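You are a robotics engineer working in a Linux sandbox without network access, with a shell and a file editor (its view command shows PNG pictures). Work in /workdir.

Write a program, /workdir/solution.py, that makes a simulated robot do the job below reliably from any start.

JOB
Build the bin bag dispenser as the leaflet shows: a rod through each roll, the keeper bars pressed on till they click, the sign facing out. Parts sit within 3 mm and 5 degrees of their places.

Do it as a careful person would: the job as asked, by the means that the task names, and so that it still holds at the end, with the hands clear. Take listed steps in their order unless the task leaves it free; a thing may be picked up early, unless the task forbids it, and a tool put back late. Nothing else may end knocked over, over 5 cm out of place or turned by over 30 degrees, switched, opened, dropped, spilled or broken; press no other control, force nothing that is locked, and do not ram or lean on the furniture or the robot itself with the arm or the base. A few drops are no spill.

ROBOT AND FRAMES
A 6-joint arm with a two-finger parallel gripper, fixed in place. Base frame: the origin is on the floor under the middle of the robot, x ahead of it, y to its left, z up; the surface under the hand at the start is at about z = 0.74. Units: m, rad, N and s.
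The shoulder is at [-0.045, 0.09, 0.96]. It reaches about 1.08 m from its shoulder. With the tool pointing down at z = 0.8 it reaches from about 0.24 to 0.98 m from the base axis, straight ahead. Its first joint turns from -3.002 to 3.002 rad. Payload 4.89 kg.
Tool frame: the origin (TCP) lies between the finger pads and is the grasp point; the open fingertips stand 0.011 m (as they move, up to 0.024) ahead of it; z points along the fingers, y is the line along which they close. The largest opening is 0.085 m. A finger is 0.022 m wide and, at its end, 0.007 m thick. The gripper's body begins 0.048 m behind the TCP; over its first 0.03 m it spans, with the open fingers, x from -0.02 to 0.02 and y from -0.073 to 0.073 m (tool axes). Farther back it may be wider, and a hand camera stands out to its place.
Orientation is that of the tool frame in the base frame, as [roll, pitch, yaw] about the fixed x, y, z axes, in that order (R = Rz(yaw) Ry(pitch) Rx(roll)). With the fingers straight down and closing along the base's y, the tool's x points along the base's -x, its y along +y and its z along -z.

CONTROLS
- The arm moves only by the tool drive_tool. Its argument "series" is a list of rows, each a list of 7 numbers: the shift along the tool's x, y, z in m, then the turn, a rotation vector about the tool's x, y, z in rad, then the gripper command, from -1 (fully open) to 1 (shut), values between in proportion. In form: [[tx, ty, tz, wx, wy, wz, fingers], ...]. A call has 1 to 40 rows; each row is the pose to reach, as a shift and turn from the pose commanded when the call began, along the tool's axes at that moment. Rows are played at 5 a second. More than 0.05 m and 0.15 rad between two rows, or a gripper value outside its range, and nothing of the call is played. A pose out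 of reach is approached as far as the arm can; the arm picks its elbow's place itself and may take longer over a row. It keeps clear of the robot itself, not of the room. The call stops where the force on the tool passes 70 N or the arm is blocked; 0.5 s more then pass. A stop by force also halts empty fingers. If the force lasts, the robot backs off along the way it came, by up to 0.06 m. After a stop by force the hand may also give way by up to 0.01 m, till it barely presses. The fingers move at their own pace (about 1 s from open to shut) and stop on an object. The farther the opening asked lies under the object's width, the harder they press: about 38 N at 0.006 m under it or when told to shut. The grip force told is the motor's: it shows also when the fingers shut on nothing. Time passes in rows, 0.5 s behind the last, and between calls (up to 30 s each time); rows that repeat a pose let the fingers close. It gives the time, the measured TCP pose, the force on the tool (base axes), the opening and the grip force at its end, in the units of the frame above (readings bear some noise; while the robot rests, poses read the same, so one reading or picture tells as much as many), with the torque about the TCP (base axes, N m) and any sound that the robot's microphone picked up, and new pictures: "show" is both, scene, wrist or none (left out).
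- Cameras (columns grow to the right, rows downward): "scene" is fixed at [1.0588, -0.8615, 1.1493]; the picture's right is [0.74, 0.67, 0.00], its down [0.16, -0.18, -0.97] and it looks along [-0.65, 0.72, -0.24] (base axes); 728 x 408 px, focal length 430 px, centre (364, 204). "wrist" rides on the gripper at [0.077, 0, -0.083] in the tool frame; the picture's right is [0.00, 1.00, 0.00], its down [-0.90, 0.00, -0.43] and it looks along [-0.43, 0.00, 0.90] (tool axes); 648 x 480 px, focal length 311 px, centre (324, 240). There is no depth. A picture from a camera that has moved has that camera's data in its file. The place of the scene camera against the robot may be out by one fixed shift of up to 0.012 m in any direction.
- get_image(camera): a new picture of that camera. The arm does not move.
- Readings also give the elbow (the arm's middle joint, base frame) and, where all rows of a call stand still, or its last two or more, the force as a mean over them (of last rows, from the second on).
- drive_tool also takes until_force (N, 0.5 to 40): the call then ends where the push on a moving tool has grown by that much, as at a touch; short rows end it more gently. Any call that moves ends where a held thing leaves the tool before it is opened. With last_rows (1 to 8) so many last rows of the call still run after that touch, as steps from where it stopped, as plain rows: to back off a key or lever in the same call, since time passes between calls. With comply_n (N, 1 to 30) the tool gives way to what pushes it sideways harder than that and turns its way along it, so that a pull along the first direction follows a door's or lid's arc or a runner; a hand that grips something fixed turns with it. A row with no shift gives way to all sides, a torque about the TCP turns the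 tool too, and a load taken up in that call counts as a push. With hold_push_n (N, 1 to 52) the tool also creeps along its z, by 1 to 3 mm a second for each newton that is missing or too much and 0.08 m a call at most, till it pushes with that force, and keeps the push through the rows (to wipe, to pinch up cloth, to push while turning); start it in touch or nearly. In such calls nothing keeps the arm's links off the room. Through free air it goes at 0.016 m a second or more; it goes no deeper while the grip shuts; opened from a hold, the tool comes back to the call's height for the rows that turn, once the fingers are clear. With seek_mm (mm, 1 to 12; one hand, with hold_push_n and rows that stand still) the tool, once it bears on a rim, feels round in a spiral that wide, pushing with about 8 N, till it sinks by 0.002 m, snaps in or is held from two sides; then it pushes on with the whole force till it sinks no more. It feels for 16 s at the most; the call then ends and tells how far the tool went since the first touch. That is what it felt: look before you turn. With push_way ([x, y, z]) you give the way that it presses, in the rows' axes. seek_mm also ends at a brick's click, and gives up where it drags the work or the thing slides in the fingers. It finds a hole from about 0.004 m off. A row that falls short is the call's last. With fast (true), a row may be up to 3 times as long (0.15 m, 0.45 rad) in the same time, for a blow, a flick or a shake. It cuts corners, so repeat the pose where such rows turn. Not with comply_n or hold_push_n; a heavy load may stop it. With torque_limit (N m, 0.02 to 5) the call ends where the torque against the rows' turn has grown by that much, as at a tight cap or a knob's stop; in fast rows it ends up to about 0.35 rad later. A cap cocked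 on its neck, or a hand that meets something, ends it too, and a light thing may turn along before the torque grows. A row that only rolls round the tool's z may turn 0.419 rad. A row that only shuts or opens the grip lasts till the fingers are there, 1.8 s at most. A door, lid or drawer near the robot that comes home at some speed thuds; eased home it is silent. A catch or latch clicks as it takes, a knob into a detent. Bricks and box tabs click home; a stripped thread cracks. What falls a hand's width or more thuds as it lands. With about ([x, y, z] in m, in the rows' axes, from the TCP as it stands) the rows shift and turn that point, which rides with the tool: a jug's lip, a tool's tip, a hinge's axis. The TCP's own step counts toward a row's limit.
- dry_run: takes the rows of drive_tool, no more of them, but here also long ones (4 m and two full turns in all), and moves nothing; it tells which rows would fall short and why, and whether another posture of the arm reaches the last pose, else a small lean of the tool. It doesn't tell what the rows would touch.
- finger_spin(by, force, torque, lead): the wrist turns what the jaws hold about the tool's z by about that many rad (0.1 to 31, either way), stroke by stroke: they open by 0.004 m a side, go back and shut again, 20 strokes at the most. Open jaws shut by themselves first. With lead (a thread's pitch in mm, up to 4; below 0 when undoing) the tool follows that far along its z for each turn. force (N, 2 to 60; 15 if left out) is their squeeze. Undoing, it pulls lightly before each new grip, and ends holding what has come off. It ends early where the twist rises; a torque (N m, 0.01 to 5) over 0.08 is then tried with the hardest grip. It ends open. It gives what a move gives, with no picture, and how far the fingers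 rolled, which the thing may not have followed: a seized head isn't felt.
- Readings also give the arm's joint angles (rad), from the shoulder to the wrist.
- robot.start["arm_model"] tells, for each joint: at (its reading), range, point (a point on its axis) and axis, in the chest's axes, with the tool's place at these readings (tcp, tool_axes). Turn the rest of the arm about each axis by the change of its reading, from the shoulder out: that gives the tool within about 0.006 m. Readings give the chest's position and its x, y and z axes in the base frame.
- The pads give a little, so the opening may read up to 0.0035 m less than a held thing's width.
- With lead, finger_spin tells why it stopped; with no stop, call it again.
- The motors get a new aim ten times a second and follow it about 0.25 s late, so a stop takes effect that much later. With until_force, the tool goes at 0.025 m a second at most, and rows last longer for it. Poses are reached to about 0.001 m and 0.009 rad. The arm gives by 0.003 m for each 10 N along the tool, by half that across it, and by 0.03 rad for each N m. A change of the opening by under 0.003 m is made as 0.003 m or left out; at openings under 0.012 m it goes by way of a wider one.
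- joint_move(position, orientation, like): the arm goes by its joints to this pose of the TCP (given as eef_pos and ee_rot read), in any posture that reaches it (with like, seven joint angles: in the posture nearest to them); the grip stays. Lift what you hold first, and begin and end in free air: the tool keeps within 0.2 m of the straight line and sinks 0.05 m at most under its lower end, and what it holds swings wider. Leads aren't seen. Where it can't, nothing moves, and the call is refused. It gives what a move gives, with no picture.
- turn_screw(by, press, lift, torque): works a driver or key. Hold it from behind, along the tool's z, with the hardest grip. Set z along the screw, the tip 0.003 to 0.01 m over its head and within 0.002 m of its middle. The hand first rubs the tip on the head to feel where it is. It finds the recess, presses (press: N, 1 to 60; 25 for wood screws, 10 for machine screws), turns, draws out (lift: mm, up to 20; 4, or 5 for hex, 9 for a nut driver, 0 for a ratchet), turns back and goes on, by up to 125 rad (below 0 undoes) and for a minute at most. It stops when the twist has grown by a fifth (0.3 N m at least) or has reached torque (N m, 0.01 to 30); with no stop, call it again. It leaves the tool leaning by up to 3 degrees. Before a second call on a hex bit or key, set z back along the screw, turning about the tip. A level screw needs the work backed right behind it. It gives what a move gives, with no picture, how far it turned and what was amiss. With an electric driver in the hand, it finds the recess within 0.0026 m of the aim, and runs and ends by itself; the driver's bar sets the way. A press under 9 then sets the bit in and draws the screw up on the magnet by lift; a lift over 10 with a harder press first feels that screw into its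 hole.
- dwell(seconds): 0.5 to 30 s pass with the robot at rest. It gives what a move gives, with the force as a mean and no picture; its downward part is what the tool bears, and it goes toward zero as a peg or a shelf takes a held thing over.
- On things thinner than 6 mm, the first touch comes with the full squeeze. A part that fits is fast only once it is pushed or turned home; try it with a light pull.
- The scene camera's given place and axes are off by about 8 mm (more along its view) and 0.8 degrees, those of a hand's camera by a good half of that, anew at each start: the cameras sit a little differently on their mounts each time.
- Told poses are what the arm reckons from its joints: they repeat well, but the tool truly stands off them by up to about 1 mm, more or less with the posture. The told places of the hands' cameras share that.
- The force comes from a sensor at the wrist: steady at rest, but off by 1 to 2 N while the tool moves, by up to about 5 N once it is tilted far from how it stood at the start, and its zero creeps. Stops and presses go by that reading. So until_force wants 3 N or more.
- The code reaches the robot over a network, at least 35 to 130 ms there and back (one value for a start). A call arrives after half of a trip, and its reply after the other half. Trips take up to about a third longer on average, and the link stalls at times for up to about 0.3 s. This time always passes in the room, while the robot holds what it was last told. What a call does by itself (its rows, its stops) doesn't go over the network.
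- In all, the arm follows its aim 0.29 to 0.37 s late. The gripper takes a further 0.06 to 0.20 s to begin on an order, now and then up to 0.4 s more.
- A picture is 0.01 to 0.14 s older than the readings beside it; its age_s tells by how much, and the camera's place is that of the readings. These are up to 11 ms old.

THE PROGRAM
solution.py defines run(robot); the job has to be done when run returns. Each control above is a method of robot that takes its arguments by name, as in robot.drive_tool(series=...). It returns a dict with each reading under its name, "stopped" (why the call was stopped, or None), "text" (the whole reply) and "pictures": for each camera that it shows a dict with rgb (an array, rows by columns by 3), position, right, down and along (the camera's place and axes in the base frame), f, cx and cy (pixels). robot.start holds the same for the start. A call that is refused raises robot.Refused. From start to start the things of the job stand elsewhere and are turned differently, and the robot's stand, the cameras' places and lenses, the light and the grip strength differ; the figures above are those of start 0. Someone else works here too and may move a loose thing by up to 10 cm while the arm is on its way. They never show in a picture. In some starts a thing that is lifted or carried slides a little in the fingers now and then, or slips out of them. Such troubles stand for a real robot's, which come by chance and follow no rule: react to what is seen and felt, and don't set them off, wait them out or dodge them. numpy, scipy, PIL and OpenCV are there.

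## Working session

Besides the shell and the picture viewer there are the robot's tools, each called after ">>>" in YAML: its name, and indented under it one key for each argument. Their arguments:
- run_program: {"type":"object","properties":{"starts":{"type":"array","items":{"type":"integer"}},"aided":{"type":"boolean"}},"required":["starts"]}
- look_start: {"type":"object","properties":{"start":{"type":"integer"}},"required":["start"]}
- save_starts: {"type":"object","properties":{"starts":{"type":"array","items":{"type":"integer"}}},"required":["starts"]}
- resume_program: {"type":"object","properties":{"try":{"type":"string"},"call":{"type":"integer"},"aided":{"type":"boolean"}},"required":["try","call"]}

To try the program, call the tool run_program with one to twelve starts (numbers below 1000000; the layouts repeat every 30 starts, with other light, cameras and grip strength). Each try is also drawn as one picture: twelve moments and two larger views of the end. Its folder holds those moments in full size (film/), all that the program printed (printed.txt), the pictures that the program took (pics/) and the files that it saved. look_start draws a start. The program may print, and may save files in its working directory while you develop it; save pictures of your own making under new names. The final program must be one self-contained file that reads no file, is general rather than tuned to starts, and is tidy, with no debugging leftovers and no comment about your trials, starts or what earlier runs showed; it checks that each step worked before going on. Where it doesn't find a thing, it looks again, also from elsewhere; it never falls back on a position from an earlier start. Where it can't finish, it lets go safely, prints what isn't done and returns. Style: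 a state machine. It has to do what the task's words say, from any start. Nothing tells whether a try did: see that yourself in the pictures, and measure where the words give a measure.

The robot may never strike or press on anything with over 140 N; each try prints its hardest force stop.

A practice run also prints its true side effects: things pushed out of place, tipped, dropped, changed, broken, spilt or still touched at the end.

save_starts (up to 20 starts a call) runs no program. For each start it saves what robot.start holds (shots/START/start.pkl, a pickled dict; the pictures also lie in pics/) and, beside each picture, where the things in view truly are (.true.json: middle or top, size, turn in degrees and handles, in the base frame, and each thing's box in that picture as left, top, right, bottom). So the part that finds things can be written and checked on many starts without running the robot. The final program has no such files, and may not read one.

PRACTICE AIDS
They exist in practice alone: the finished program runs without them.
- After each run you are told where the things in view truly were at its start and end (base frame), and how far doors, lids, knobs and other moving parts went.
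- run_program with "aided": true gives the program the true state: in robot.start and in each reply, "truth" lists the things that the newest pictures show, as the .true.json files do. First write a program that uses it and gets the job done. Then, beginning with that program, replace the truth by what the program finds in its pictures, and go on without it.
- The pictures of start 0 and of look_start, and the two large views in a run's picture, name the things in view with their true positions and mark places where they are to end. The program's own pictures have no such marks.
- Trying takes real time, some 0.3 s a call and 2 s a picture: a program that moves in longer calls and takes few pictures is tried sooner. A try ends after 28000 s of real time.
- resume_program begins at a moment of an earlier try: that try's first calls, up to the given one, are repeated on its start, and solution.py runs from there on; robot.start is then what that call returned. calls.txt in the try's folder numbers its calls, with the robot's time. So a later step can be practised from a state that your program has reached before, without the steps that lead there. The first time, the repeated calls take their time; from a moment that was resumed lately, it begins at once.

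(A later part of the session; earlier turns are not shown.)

```bash
cd /workdir; cat src/c_vision.py src/e_bench.py
```

```text
# ---------------------------------------------------------------- seeing

def between(value, lo, hi, soft):
    return np.clip((value - lo) / soft + 0.5, 0, 1) * np.clip((hi - value) / soft + 0.5, 0, 1)


def told_pose(picture):
    axes = np.column_stack([picture[k] for k in ("right", "down", "along")])
    return Pose(picture["position"], Rotation.from_matrix(axes).as_matrix())


class Camera:
    """The hand camera: its lens, how it really sits against its told place, and the table's grey in it."""

    def __init__(self, picture, tool):
        self.mount, self.error = tool.inv() @ told_pose(picture), Pose()
        self.f, self.centre = picture["f"], vec(picture["cx"], picture["cy"]) - 0.5
        self.size = np.shape(picture["rgb"])[:2]
        self.grey = None
        self.mask_margin = 20

    def project(self, local):
        depth = np.maximum(local[..., 2], 1e-3)
        return local[..., :2] / depth[..., None] * self.f + self.centre, depth

    def beside_hand(self, opening):
        """The pixels that the hand leaves free."""
        hand = np.zeros(self.size, np.uint8)
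        for solid in hand_shape(round(opening * 1000)).solids[:5]:
            pixels, _ = self.project((self.mount @ self.error).inv() @ solid.corners)
            cv2.fillConvexPoly(hand, cv2.convexHull(np.clip(pixels, -4000, 4000).round().astype(np.int32)), 1)
        clear = 1 - cv2.dilate(hand, np.ones((2 * self.mask_margin + 1,) * 2, np.uint8))
        clear[:4] = clear[-4:] = clear[:, :4] = clear[:, -4:] = 0
        return clear

    def learn_grey(self, pictures):
        """Takes the commonest tint among the lighter pixels for that of the table."""
        pixels = np.vstack([cv2.blur(np.asarray(p["rgb"], np.float32), (3, 3))[:self.size[0] // 2:4, ::4].reshape(-1, 3)
                            for p in pictures]) + 1
        light = pixels.mean(1)
        pixels = pixels[light > 0.6 * np.percentile(light, 85)]
        tint = np.log(pixels[:, [0, 2]] / pixels[:, 1:2])
        counts, a, b = np.histogram2d(*tint.T, bins=60, range=[(-0.3, 0.3), (-0.4, 0.2)])
        i, j = np.unravel_index(cv2.GaussianBlur(counts, (0, 0), 1.5).argmax(), counts.shape)
        off = np.linalg.norm(tint - (a[i] + 0.005, b[j] + 0.005), axis=1)
        self.grey = np.median(pixels[off < 0.04], axis=0).astype(np.float32)


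class View:
    """One picture of the hand camera."""

    def __init__(self, picture, opening, camera):
        self.told, self.camera, self.opening = told_pose(picture), camera, opening
        self.rgb = cv2.GaussianBlur(np.asarray(picture["rgb"], np.float32), (0, 0), 0.7) / camera.grey
        self.clear = camera.beside_hand(opening)
        self.maps = {}

    @property
    def pose(self):
        return self.told @ self.camera.error

    def project(self, points):
        return self.camera.project(self.pose.inv() @ points)

    def rays(self, pixels):
        local = np.column_stack([(pixels - self.camera.centre) / self.camera.f, np.ones(len(pixels))])
        return (local / np.linalg.norm(local, axis=1, keepdims=True)) @ self.pose.R.T

    def likeness(self, paint):
        """How much each pixel looks like this paint, from 0 to 1."""
        if not self.maps:
            r, g, b = (cv2.GaussianBlur(self.rgb, (0, 0), 0.7) + 0.03).transpose(2, 0, 1)
            light, red, blue = (r + g + b) / 3, np.log(r / g), np.log(b / g)
            grey = between(red, -0.12, 0.14, 0.08) * between(blue, -0.22, 0.15, 0.1)
            self.maps = {
                PALE: grey * between(light, 0.6, 9, 0.15),
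                WHITE: grey * between(light, 0.7, 9, 0.2),
                BOARD: grey * between(light, 1.12, 9, 0.2),
                STEEL: grey,
                SLATE: between(light, 0.04, 0.78, 0.1) * between(red, -0.4, 0.03, 0.08) * between(blue, -0.05, 0.38, 0.08),
                WOOD: between(light, 0.08, 1.3, 0.05) * between(red, 0.17, 0.6, 0.08) * between(blue, -1.2, -0.22, 0.1),
                ORANGE: between(light, 0.25, 9, 0.1) * between(red, 0.52, 9, 0.14) * between(blue, -9, -0.2, 0.1),
                BLUE: between(red, -9, -0.2, 0.1) * between(blue, 0.32, 9, 0.12),
                GREEN: between(red, -9, -0.25, 0.1) * between(blue, -9, -0.2, 0.1),
                BLACK: between(light, -1, 0.5, 0.15) * between(red, -0.15, 0.18, 0.1) * between(blue, -0.2, 0.2, 0.1),
                BORE: between(light, -1, 0.45, 0.15) * between(red, -0.1, 9, 0.1)}
        return self.maps[paint]

    @staticmethod
    def sample(image, pixels):
        """Values of an image at pixels given as rows of points."""
        pixels = pixels.astype(np.float32)
        return cv2.remap(image, pixels[..., 0], pixels[..., 1], cv2.INTER_LINEAR)

    def shows(self, pixels):
        return self.sample(self.clear, pixels[None])[0] > 0 if len(pixels) else np.zeros(0, bool)

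    def outline(self, part, scene):
        """Edge points of a part at which this view should show a change of paint."""
        shape, pose, eye = part.shape, part.pose, self.pose.p
        sight = pose.inv() @ eye - shape.points
        front1, front2 = (shape.face1 * sight).sum(1) > 0, (shape.face2 * sight).sum(1) > 0
        index = np.flatnonzero(front1 != front2)
        points = pose @ shape.points[index]
        pixels, depth = self.project(points)
        along = self.project(points + 1e-3 * shape.tangents[index] @ pose.R.T)[0] - pixels
        stretch = np.linalg.norm(along, axis=1) + 1e-9
        along /= stretch[:, None]
        keep = (depth > 0.03) & (stretch > 0.1e-3 * self.camera.f / depth) & self.shows(pixels)
        index, points, pixels, along = (a[keep] for a in (index, points, pixels, along))
        across = along[:, ::-1] * (1, -1)
        distance = np.linalg.norm(points - eye, axis=1)
        (d1, p1), (d2, p2) = (cast(scene, eye, self.rays(pixels + s * across)) for s in (-0.8, 0.8))
        own = shape.paints[index]
        keep = (p1 != p2) & (p1 != PRINT) & (p2 != PRINT) & ((p1 == own) | (p2 == own))
        keep &= np.minimum(d1, d2) > distance - 0.03
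        keep &= np.abs(np.where(p1 == own, d1, d2) - distance) < 0.03
        keep &= np.where(p1 == own, d2, d1) > distance - 0.003
        change = COLOURS[p2] - COLOURS[p1]
        mirror = (np.minimum(p1, p2) <= PALE) & (np.maximum(p1, p2) == STEEL)
        change -= change.mean(1, keepdims=True) * np.where((p1 == WOOD) | (p2 == WOOD), 0.6, 0.3)[:, None]
        change[mirror] = 1.0
        size = np.linalg.norm(change, axis=1)
        keep &= size > 0.1
        outward = np.where(p1 == own, 1.0, -1.0)[:, None]
        return (points[keep], pixels[keep], along[keep], (across * outward)[keep],
                (change * outward)[keep] / size[keep, None], mirror[keep])

    def edges(self, part, scene, reach):
        """Outline points, their outward normals in the picture, how far out each edge is seen, and how surely.

        Bare steel may be lighter or darker than what is behind it, so its edges count either way.
        """
        points, pixels, along, across, change, mirror = self.outline(part, scene)
        if not len(points):
            return points, across, np.zeros(0), np.zeros(0)
        steps = np.arange(-reach - 1.0, reach + 1.01, 0.5)
        line = pixels[:, None] + steps[None, :, None] * across[:, None]
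        profile = sum(self.sample(self.rgb, line + s * along[:, None]) for s in (-1, 0, 1)) / 3
        slope = ((profile[:, 2:] - profile[:, :-2]) * change[:, None]).sum(2)
        slope[mirror] = np.abs(slope[mirror])
        a, b, c, steps = slope[:, :-2], slope[:, 1:-1], slope[:, 2:], steps[2:-2]
        merit = np.where((b >= a) & (b > c), b, 0) * (1 - 0.5 * (steps / reach) ** 2)
        pick = np.arange(len(points)), merit.argmax(1)
        shift = steps[pick[1]] + 0.25 * ((a - c) / np.minimum(a - 2 * b + c, -1e-6))[pick].clip(-1, 1)
        return points, across, shift, np.clip((merit[pick] - 0.02) / 0.04, 0, 1) * np.where(mirror, 0.5, 1)

    def colours(self, part, scene):
        """For pixels in which the part should show, how much they look like its paints."""
        corners, _ = self.project(part.pose @ part.shape.corners)
        lo, hi = np.clip([corners.min(0), corners.max(0)], 0, self.camera.size[::-1])
        pixels = np.mgrid[lo[0]:hi[0]:3.0, lo[1]:hi[1]:3.0].reshape(2, -1).T
        pixels = pixels[self.shows(pixels)]
        depth, paint = cast([part], self.pose.p, self.rays(pixels))
        keep = (paint != NOTHING) & (paint != PRINT)
        pixels, depth, paint = pixels[keep], depth[keep], paint[keep]
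        keep = cast([p for p in scene if p is not part], self.pose.p, self.rays(pixels))[0] > depth
        return [self.likeness(k)[int(v), int(u)] for (u, v), k in zip(pixels[keep], paint[keep])]


class Freedom:
    """The motions open to a part, and how far each is expected to go.

    `spread` has six entries: shifts along, then turns about, the axes of `frame`.
    """

    def __init__(self, part, spread, frame=None):
        self.part, self.spread = part, np.array(spread, float)
        self.offset = part.pose.inv() @ (frame or part.pose)
        self.free = np.flatnonzero(self.spread)
        self.moved = np.zeros(6)

    def rates(self, points, pull):
        frame = self.part.pose @ self.offset
        return np.hstack([pull @ frame.R, np.cross(points - frame.p, pull) @ frame.R])[:, self.free]

    def step(self, values):
        change = np.zeros(6)
        change[self.free] = values
        self.moved += change
        self.part.local = self.part.local @ self.offset @ Pose(change[:3], turn(change[3:])) @ self.offset.inv()


WIDE, NARROW = (9, 7, 5, 4, 3, 2.5), (5, 4, 3, 2.5)


def fit(views, scene, freedoms, reaches=NARROW, calibrate=False):
    """Moves parts (and, to calibrate, the camera on its mount) till their outlines lie on seen edges."""
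    camera = views[0].camera
    ends = np.cumsum([0] + [len(f.free) for f in freedoms])
    swell = [0.3]
    spread = np.concatenate([f.spread[f.free] for f in freedoms] + [swell] + [[0.005, 0.005, 0.008] + [0.008] * 3] * calibrate)
    for reach in reaches:
        blocks = []
        for view, part in product(views, scene):
            acting = [k for k, freedom in enumerate(freedoms) if part.goes_with(freedom.part)]
            if not acting:
                continue
            points, across, shift, trust = view.edges(part, scene, reach)
            local = view.pose.inv() @ points
            slant = -(across * local[:, :2]).sum(1) / local[:, 2]
            pull = np.column_stack([across, slant]) * camera.f / local[:, 2:]
            rates = np.zeros((len(points), len(spread)))
            for k in acting:
                rates[:, ends[k]:ends[k + 1]] = freedoms[k].rates(points, pull @ view.pose.R.T)
            rates[:, ends[-1]] = 1
            if calibrate:
                rates[:, -6:] = np.column_stack([-pull, -np.cross(local, pull)])
            blocks.append((rates, shift, trust))
        rates, shift, trust = (np.concatenate(b) for b in zip(*blocks))
        gone, change = np.zeros(len(spread)), np.zeros(len(spread))
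        gone[:ends[-1]] = np.concatenate([f.moved[f.free] for f in freedoms])
        for scale in (reach, reach / 2, reach / 4, reach / 6, reach / 6):
            weight = trust / (1 + ((shift - rates @ change) / scale) ** 2)
            normal = (rates.T * weight) @ rates + np.diag(spread ** -2)
            change = np.linalg.solve(normal, rates.T @ (weight * shift) - gone / spread ** 2)
        for k, freedom in enumerate(freedoms):
            freedom.step(change[ends[k]:ends[k + 1]])
        if calibrate:
            camera.error = camera.error @ Pose(change[-6:-3], turn(change[-3:]))


Evidence = namedtuple("Evidence", "sides ends colour")


def evidence(views, scene, part, slack=1.3):
    """The shares of a part's side edges, end edges and surface that the views bear out."""
    hits, endwise, colours = [], [], []
    for view in views:
        points, across, shift, trust = view.edges(part, scene, slack + 1.7)
        hits.append((trust > 0.2) & (np.abs(shift) < slack))
        way = view.project(points + 1e-3 * part.pose.R[:, 1])[0] - view.project(points)[0]
        endwise.append(np.abs((way * across).sum(1)) > 0.6 * np.linalg.norm(way, axis=1))
        colours += view.colours(part, scene)
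    hits, endwise = np.concatenate(hits), np.concatenate(endwise)
    return Evidence(hits[~endwise].sum() / max((~endwise).sum(), 8), hits[endwise].sum() / max(endwise.sum(), 3),
                    sum(colours) / max(len(colours), 10))


def search(views, parts, centre, reach, yaws, count):
    """Where on the table the parts, moved as one, match the pictures' colours best.

    Returns motions that map present poses to found ones, the best first.
    """
    cell = 0.004
    frame = flat(*parts[0].centre[:2], 0, parts[0].pose.yaw)
    corners = frame.inv() @ np.vstack([p.pose @ p.shape.corners for p in parts])
    size = int(np.linalg.norm(corners[:, :2], axis=1).max() / cell) + 4
    line = np.arange(-size, size + 0.1, 0.5) * cell
    spots = np.stack(np.meshgrid(line, line, [2.0]), -1).reshape(-1, 3)
    depth, paint = cast(parts, frame @ spots, np.tile(-UP, (len(spots), 1)))
    away, nearest = distance_transform_edt((paint == NOTHING).reshape(len(line), -1), return_indices=True)
    spots[:, 2] = 2.0 - depth.reshape(away.shape)[tuple(nearest)].ravel()
    rim = ((away > 2) & (away < 7)).ravel()
    use = ((paint != NOTHING) | rim) & (paint != STEEL) & (paint != PRINT)
    spots, paint = spots[use], paint[use]
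    zone = (spots[:, 1] > corners[:, 1].max() - 0.015) * 1 - (spots[:, 1] < corners[:, 1].min() + 0.015)
    telling = set(paint) - {NOTHING, PALE, WHITE, BORE}
    unlike = {view: 1 - np.max([view.likeness(k) for k in telling], axis=0) for view in views}

    line = np.arange(-size - int(reach / cell), size + int(reach / cell) + 1) * cell
    ground = np.stack(np.meshgrid(line + centre[0], line + centre[1]), -1)
    tier, layers = np.round(spots[:, 2] / max(0.01, np.ptp(spots[:, 2]) / 8)), []
    for kind, height in sorted(set(zip(paint, tier))):
        members = (paint == kind) & (tier == height)
        if members.sum() < 9:
            continue
        plane = np.dstack([ground, np.full(ground.shape[:2], spots[members, 2].mean())])
        total, seen = 0.08, 0.2
        for view in views:
            alike = view.likeness(kind) if kind != NOTHING else unlike[view]
            pixels, _ = view.project(plane)
            clear = view.sample(view.clear, pixels)
            total, seen = total + view.sample(alike, pixels) * clear, seen + clear
        layers += [((kind, z), spots[members & (zone == z), :2], (total / seen).astype(np.float32))
                   for z in (-1, 0, 1) if (members & (zone == z)).sum() > 8]

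    best, best_yaw = 0.0, 0.0
    for yaw in yaws:
        sums, counts = {}, Counter()
        for key, members, image in layers:
            cells = np.round(members @ turn(UP * yaw)[:2, :2].T / cell).astype(int).clip(-size, size) + size
            stamp = np.zeros((2 * size + 1, 2 * size + 1), np.float32)
            np.add.at(stamp, (cells[:, 1], cells[:, 0]), 1)
            sums[key] = sums.get(key, 0) + cv2.matchTemplate(image, stamp, cv2.TM_CCORR)
            counts[key] += len(members)
        score = np.mean([np.log(np.maximum(sums[k] / counts[k], 0) + 0.03) for k in sums], axis=0) + 10
        best_yaw, best = np.where(score > best, yaw, best_yaw), np.maximum(score, best)

    found = []
    for _ in range(count):
        i, j = np.unravel_index(best.argmax(), best.shape)
        found.append(flat(*ground[i + size, j + size], 0, best_yaw[i, j]) @ frame.inv())
        best[max(i - 6, 0):i + 7, max(j - 6, 0):j + 7] = 0
    return found


# ---------------------------------------------------------------- the things on the table

ON_TABLE = (0.01, 0.01, 0, 0, 0, 0.1)
IN_SLOT = (0.0003, 0.006, 0, 0, 0.03, 0.003)
LYING = (0.002, 0.008, 0, 0, 0, 0.02)
IN_HAND = (0.004, 0.0004, 0.004, 0.004, 0.04, 0.004)
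LOOSE = (0.002, 0.005, 0.004, 0.03, 0.03, 0.02)

STANDING = Pose((0, 0, ROLL_HALF), turn((-math.pi / 2, 0, 0)))


class Bench:
    """What is known of the things on the table."""

    def __init__(self):
        self.table = Part("table", None, local=flat(0, 0, TABLE_Z))
        self.hand = Part("hand", None)
        self.base = Part("base", base_shape(), self.table)
        self.rack = Part("plate rack", rack_shape(), self.table)
        self.rest = Part("rod rest", rest_shape(), self.table)
        self.leaflet = Part("leaflet", leaflet_shape(), self.table)
        self.plates = [Part("side plate", plate_shape(), self.rack, flat(x, 0, RACK_FLOOR), 0.006)
                       for x in (-RACK_PITCH, 0)]
        self.sign = Part("sign", sign_shape(), self.rack, flat(RACK_PITCH, 0, RACK_FLOOR), 0.004)
        self.rods = [Part("rod", rod_shape(), self.rest, flat(x, 0, REST_ROD_Z), 2 * ROD_R)
                     for x in (-REST_PITCH, 0, REST_PITCH)]
        self.rolls = [Part(f"{name} roll", roll_shape(paint), self.table, STANDING, 2 * ROLL_R)
                      for name, paint in (("blue", BLUE), ("green", GREEN), ("black", BLACK))]
        self.keepers = [Part("keeper bar", keeper_shape(), self.table, width=0.016) for _ in range(2)]
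        self.parts = [self.base, self.rack, self.rest, self.leaflet, *self.rolls, *self.keepers,
                      *self.plates, self.sign, *self.rods]
        for part in self.parts:
            part.lost = part.carrier is self.table

    @property
    def scene(self):
        return [part for part in self.parts if part.known]

    def group(self, part):
        """The part and all that it carries."""
        return [part] + [p for p in self.parts if p is not part and p.goes_with(part) and not p.lost]

    def root(self, part):
        """The thing on the table, or in the hand, that carries the part."""
        return part if part.carrier in (self.table, self.hand) else self.root(part.carrier)

    def freedom(self, part):
        if part.carrier is self.hand:
            return Freedom(part, IN_HAND, self.hand.pose)
        if part.carrier is self.table:
            return Freedom(part, ON_TABLE, Pose(part.centre))
        if part in self.rolls + self.rods:
            return Freedom(part, LYING, upright(part.pose))
        return Freedom(part, IN_SLOT)

    def refine(self, views, part, reaches=NARROW):
        """Fits the part together with what carries it and what that carries."""
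        fit(views, self.scene, [self.freedom(p) for p in self.group(self.root(part))], reaches)

    def confirm(self, views, part):
        """Tells whether the views show the part about where it is thought to be, and if so takes its place from them."""
        group = self.group(self.root(part))
        before = [p.local for p in group]
        for reaches in (NARROW, WIDE):
            self.refine(views, part, reaches)
            if self.borne_out(views, part):
                return True
            for p, local in zip(group, before):
                p.local = local
        return False

    def confirm_as_one(self, views, thing):
        """The same for a thing on the table and all on it, taken as one piece."""
        before = thing.local
        fit(views, self.scene, [self.freedom(thing)], WIDE)
        if evidence(views, self.scene, thing).sides > 0.5:
            return True
        thing.local = before
        return False

    def borne_out(self, views, part):
        seen = evidence(views, self.scene, part)
        return seen.sides > 0.45 and seen.ends > 0.3 and seen.colour > 0.5

    def gone(self, view):
        """The things on the table that the view shows not to be where they were."""
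        scene = self.scene
        colours = {p: view.colours(p, scene) for p in scene if p.carrier is self.table and p is not self.leaflet}
        return [part for part, values in colours.items() if len(values) > 60 and np.mean(values) < 0.35]

    def calibrate(self, views, reaches):
        freedoms = [self.freedom(part) for part in self.scene]
        fit(views, self.scene, [Freedom(self.table, (0, 0, 0.0005, 0, 0, 0))] + freedoms, reaches, calibrate=True)

    def find(self, views, part, centre, reach, slack=1.3):
        """Searches the views for a thing on the table; tells whether they show it."""
        group, start = self.group(part), part.pose
        others = [p for p in self.scene if p not in group]
        round_about = abs(start.R[2, 1]) > 0.9
        yaws = [0.0] if round_about else np.radians(np.arange(0, 360, 4))
        best = None, 0.0
        for rank, motion in enumerate(search(views, group, centre, reach, yaws, 16)):
            if rank >= 2 and best[1] > 0.72:
                break
            part.pose = motion @ start
            if any(part.gap(other, 0.0) < -0.006 for other in others):
                continue
            fit(views, others + group, [self.freedom(part)], WIDE)
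            if any(part.gap(other, 0.0) < -0.006 for other in others):
                continue
            merit = np.mean([np.prod(evidence(views, others + group, p, slack)) ** (1 / 3) for p in group])
            if merit > best[1]:
                best = part.pose, merit
        part.lost = best[1] < 0.55
        part.pose = start if part.lost else best[0]
        return not part.lost
```

```bash
cd /workdir; cat src/d_arm.py src/f_pilot.py
```

```text
# ---------------------------------------------------------------- the arm

class Setback(Exception):
    """A step did not work as it should."""


class Kinematics:
    """The arm in its elbow-up posture: what it reaches, and where its links are then."""

    UPPER, FORE, SIDE, WRIST, TOOL = 0.425, 0.392, 0.134, 0.1, 0.242
    LINK_RADIUS = 0.06
    MAST = (-0.17, -0.16)
    ROLL_LIMIT = 2.99

    def __init__(self, start):
        self.origin = vec(*start["chest position"]) + (0.06, 0.0, 0.0)

    def solve(self, pose):
        """Returns the last joint's angle, the reach to spare and the joints from the elbow on."""
        z = pose.R[:, 2]
        wrist = pose.p - self.TOOL * z - self.origin
        swing = heading_of(wrist) - math.asin(min(1.0, self.SIDE / max(math.hypot(*wrist[:2]), 1e-6)))
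        out, side = level(swing), level(swing + math.pi / 2)
        link = unit(np.cross(z, side))
        roll = math.atan2(np.cross(-link, pose.R[:, 0]) @ z, -link @ pose.R[:, 0])
        fore_end = wrist - self.WRIST * link - self.SIDE * side
        reach = np.linalg.norm(fore_end)
        lift = math.atan2(fore_end[2], fore_end @ out) + math.acos(
            min(1.0, (reach ** 2 + self.UPPER ** 2 - self.FORE ** 2) / (2 * reach * self.UPPER)))
        elbow = self.UPPER * (out * math.cos(lift) + UP * math.sin(lift))
        spare = min(self.UPPER + self.FORE - 0.006 - reach, reach - 0.135, fore_end @ out - 0.08,
                    0.92 - abs(z @ side), math.dist(elbow[:2], self.MAST) - 0.135, (self.ROLL_LIMIT - abs(roll)) / 8)
        joints = [elbow, fore_end, wrist - self.WRIST * link, wrist, wrist + 0.06 * z]
        return roll, spare, np.array(joints) + self.origin

    def spare(self, pose):
        return self.solve(pose)[1]

    def links(self, pose):
        joints = self.solve(pose)[2]
        return np.linspace(joints[:-1], joints[1:], 9).reshape(-1, 3)

    def with_roll(self, p, z, roll):
        """The pose at `p` that points along `z` with the last joint at `roll`."""
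        x = unit(np.cross(level(heading_of(p) + math.pi / 2), z) + 1e-9)
        pose = Pose(p, np.column_stack([x, np.cross(z, x), z]))
        return pose @ Pose(R=turn(UP * (roll - self.solve(pose)[0])))

    def drawn_in(self, pose):
        """The pose shifted level, towards the middle of the arm's range, till the arm reaches it with ease."""
        wrist = pose.p - self.TOOL * pose.R[:, 2] - self.origin
        way = level(heading_of(wrist)) * np.sign(0.5 - math.hypot(*wrist[:2]))
        roll = np.clip(self.solve(pose)[0], 0.06 - self.ROLL_LIMIT, self.ROLL_LIMIT - 0.06)
        for distance in np.arange(0, 0.3, 0.01):
            drawn = self.with_roll(pose.p + way * distance, pose.R[:, 2], roll) if distance else pose
            if self.spare(drawn) > 0.006:
                return drawn
        return pose

    def sweep(self, a, b):
        """A way from a to b that swings round the arm's foot and turns the last joint within its range."""
        def polar(pose):
            wrist = pose.p - self.TOOL * pose.R[:, 2] - self.origin
            azimuth = heading_of(wrist)
            return np.r_[azimuth, math.hypot(*wrist[:2]), pose.p[2], self.solve(pose)[0],
                         turn(-UP * azimuth) @ pose.R[:, 2]]

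        first, last = polar(a), polar(b)

        def way(s):
            azimuth, radius, height, roll, *z = first + s * (last - first)
            z = turn(UP * azimuth) @ unit(z)
            return self.with_roll(np.r_[(self.origin + level(azimuth) * radius + self.TOOL * z)[:2], height], z, roll)

        return way


def straight(a, b):
    swing = rotvec_of(a.R.T @ b.R)
    return lambda s: Pose(a.p + s * (b.p - a.p), a.R @ turn(s * swing))


def distances(a, b):
    return np.linalg.norm(b.p - a.p), np.linalg.norm(rotvec_of(a.R.T @ b.R))


def steps(way, length=0.04):
    """Poses along a way, after its start, near enough to each other to be rows."""
    count = 1
    while True:
        poses = [way(k / count) for k in range(count + 1)]
        excess = (np.array([distances(a, b) for a, b in zip(poses, poses[1:])]) / (length, 0.14)).max()
        if excess <= 1 or count > 200:
            return poses[1:]
        count = math.ceil(count * min(excess, 8))


class Arm:
    """Drives the tool through poses given in the base frame."""

    FULL_OPENING = 0.085

    def __init__(self, robot):
        self.robot, self.reading = robot, robot.start
        self.asked = self.opening
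        self.sounds = []

    @property
    def pose(self):
        return Pose(self.reading["eef_pos"], Rotation.from_euler("xyz", self.reading["ee_rot"]).as_matrix())

    @property
    def opening(self):
        return self.reading["opening"]

    def picture(self):
        return (self.reading.get("pictures") or {}).get("wrist") or \
            self.robot.get_image(camera="wrist")["pictures"]["wrist"]

    def play(self, rows, **options):
        fingers = float(np.clip(1 - 2 * self.asked / self.FULL_OPENING, -1, 1))
        self.reading = self.robot.drive_tool(series=[[*map(float, row), fingers] for row in rows], **options)
        self.sounds.append(str(self.reading.get("heard") or ""))
        return not self.reading["stopped"] and not any(key.startswith("out of reach") for key in self.reading)

    def grip(self, opening):
        self.asked = opening
        self.play([np.zeros(6)])

    def follow(self, poses, rest=2, **options):
        """Plays the poses as rows; tells whether all of them were played."""
        poses, origin = poses + poses[-1:] * rest, self.pose
        for first in range(0, len(poses), 40):
            batch = poses[first:first + 40]
            if not self.play([np.r_[q.p, rotvec_of(q.R)] for q in (origin.inv() @ p for p in batch)], **options):
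                return False
            origin = batch[-1]
        return True

    def move(self, goal, length=0.03, **options):
        if not self.follow(steps(straight(self.pose, goal), length), **options):
            raise Setback("the arm was held up on its way")

    def settle(self, goal):
        """Goes to the pose and trims away what is left of the error."""
        for _ in range(3):
            self.move(goal, 0.015)
            shift, swing = distances(self.pose, goal)
            if shift < 0.0004 and swing < 0.003:
                return

    def feel(self, goal, force):
        """Goes slowly towards the pose; tells whether it got there without meeting that force."""
        return self.follow(steps(straight(self.pose, goal), 0.004), rest=0, until_force=force)


# ---------------------------------------------------------------- getting about

def straddle(frame, along, depth, width, way, lean=0.0, tilt=0.0):
    """A tool pose across a long part, the fingertips `depth` past a point of the frame's y axis.

    The hand faces along `way` times that axis, leans along it and tilts about it.
    """
    R = frame.R @ turn((0, tilt, 0)) @ hand_axes(way * math.pi / 2, lean)
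    return Pose(frame @ (0, along, 0) + R[:, 2] * (depth - tips_ahead(width)), R)


def raised(pose, height):
    """The pose drawn back upwards, in the plane between the fingers."""
    closing = pose.R[:, 1]
    return pose.moved(height * unit(UP - closing * closing[2]))


def cheapest(options, trouble):
    """Of (cost, choice) pairs, the least sum of cost and trouble, with its choice."""
    best = math.inf, None
    for cost, choice in sorted(options, key=lambda option: option[0]):
        if cost >= best[0]:
            break
        best = min(best, (cost + trouble(choice), choice), key=lambda option: option[0])
    return best


class Pilot:
    """Chooses and drives ways for the hand that keep it, and what it holds, clear of the known things."""

    CRUISE = 0.185       # on long ways nothing hangs lower than this over the table

    def __init__(self, robot, bench):
        self.arm, self.bench, self.kinematics = Arm(robot), bench, Kinematics(robot.start)
        self.camera = Camera(self.arm.picture(), self.arm.pose)
        self.track()

    def track(self, pose=None):
        """Puts the model of the hand where the hand is, or at a pose that is being weighed."""
        self.bench.hand.pose = pose or self.arm.pose

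    def look(self):
        self.track()
        return View(self.arm.picture(), self.arm.opening, self.camera)

    def room(self, pose, opening, limit, ignore=(), floor=0.0):
        """The clearance of the arm, the hand and its load at this pose, as far as it is under `limit`."""
        hand, radius = self.bench.hand, self.kinematics.LINK_RADIUS
        hand.shape = hand_shape(round(opening * 1000))
        self.track(pose)
        scene = [p for p in self.bench.scene if p not in ignore]
        moving, links = [hand] + [p for p in scene if p.goes_with(hand)], self.kinematics.links(pose)
        lowest = min(links[:, 2].min() - radius, *((p.pose @ p.shape.corners)[:, 2].min() for p in moving))
        room = min(limit, lowest - self.bench.table.pose.p[2] - floor)
        for thing in scene:
            if room > -0.002 and thing not in moving:
                room = min(thing.shape.gap(thing.pose.inv() @ links, room + radius) - radius,
                           *(p.gap(thing, room) for p in moving))
        self.track()
        return room

    def trouble(self, poses, opening, ignore=()):
        """How awkward these poses are: 0 where they are roomy and easy to reach, infinite where they cannot be."""
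        spare = min(self.kinematics.spare(pose) for pose in poses)
        room = 0.008
        for pose in poses:
            if spare < 0 or (room := self.room(pose, opening, room, ignore)) < -0.001:
                return math.inf
        return 2 * max(0.0, 1 - spare / 0.025) + 5 * (1 - room / 0.008) ** 2

    def route(self, goal, opening):
        here, kin = self.arm.pose, self.kinematics
        near = distances(here, goal)[0] < 0.2
        tight = [min(0.01, self.room(pose, opening, 0.02) - 0.002) for pose in (here, goal)]
        for rise in [None] * int(near) + [0.2, 0.24, 0.29, 0.35, 0.42]:
            if rise is None:
                legs = [(kin.sweep(here, goal), min(tight), 0.0)]
            else:
                over = [kin.drawn_in(p.at_height(max(p.p[2], TABLE_Z + rise))) for p in (here, goal)]
                legs = [(straight(here, over[0]), tight[0], 0.0), (kin.sweep(*over), 0.012, self.CRUISE - 0.012),
                        (straight(over[1], goal), tight[1], 0.0)]
            spare = min(0.0, kin.spare(here), kin.spare(goal)) - 0.004
            if all(kin.spare(pose) > spare and self.room(pose, opening, need, floor=floor) >= need - 1e-9
                   for way, need, floor in legs for pose in steps(way, 0.02)):
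                return [pose for way, _, _ in legs if sum(distances(way(0), way(1))) > 1e-4 for pose in steps(way)]
        return None

    def travel(self, goal, opening=None):
        """Goes to a pose in free air, changing the opening of an empty hand on the way."""
        if opening is not None:
            self.arm.asked = opening
        route = self.route(goal, max(self.arm.opening, self.arm.asked))
        if route is None:
            raise Setback("there is no clear way for the hand")
        if not self.arm.follow(route or [goal]):
            raise Setback("the arm was held up on its way")
        self.track()

    def aimed_at(self, point, distance, heading, lean):
        """The tool pose that shows the point in the part of the picture that the fingers leave free."""
        R = hand_axes(heading, lean)
        eye = point - distance * R @ self.camera.mount.R @ unit((0, -0.3, 1))
        return Pose(eye - R @ self.camera.mount.p, R)

    def viewpoints(self, part, distance, heading):
        """Poses from which the part can be seen, the best first; `heading` is the way to face if possible."""
        opening = self.arm.opening if self.load else Arm.FULL_OPENING
        clear, ranked = self.camera.beside_hand(opening), []
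        points = part.pose @ part.shape.probes[::max(1, len(part.shape.probes) // 60)]
        for swing, lean in product(np.radians(np.arange(-180, 180, 30)), (-0.15, 0.05, 0.25, 0.45)):
            pose = self.aimed_at(part.centre, distance, heading + swing, lean)
            if self.kinematics.spare(pose) < 0.01 or self.room(pose, opening, 0.025) < 0.025:
                continue
            eye = pose @ self.camera.mount @ self.camera.error
            lengths = np.linalg.norm(points - eye.p, axis=1)
            self.track(pose)
            hidden = cast([p for p in self.bench.scene if not p.goes_with(part)], eye.p,
                          (points - eye.p) / lengths[:, None])[0] < lengths - 0.02
            self.track()
            seen = View.sample(clear, self.camera.project(eye.inv() @ points)[0][None])[0] * ~hidden
            ranked.append((4 * seen.mean() - 0.4 * abs(swing) - abs(lean + 0.1), heading + swing, pose))
        chosen = []
        for _, facing, pose in sorted(ranked, key=lambda entry: -entry[0]):
            if all(abs(wrap(facing - other)) > 1.0 for other, _ in chosen):
                chosen.append((facing, pose))
        return [pose for _, pose in chosen]

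    def look_from(self, pose):
        self.travel(pose, None if self.load else Arm.FULL_OPENING)
        return self.look()

    @property
    def load(self):
        return next((part for part in self.bench.parts if part.carrier is self.bench.hand), None)

    @property
    def heading(self):
        return heading_of(-self.arm.pose.R[:, 0])
```

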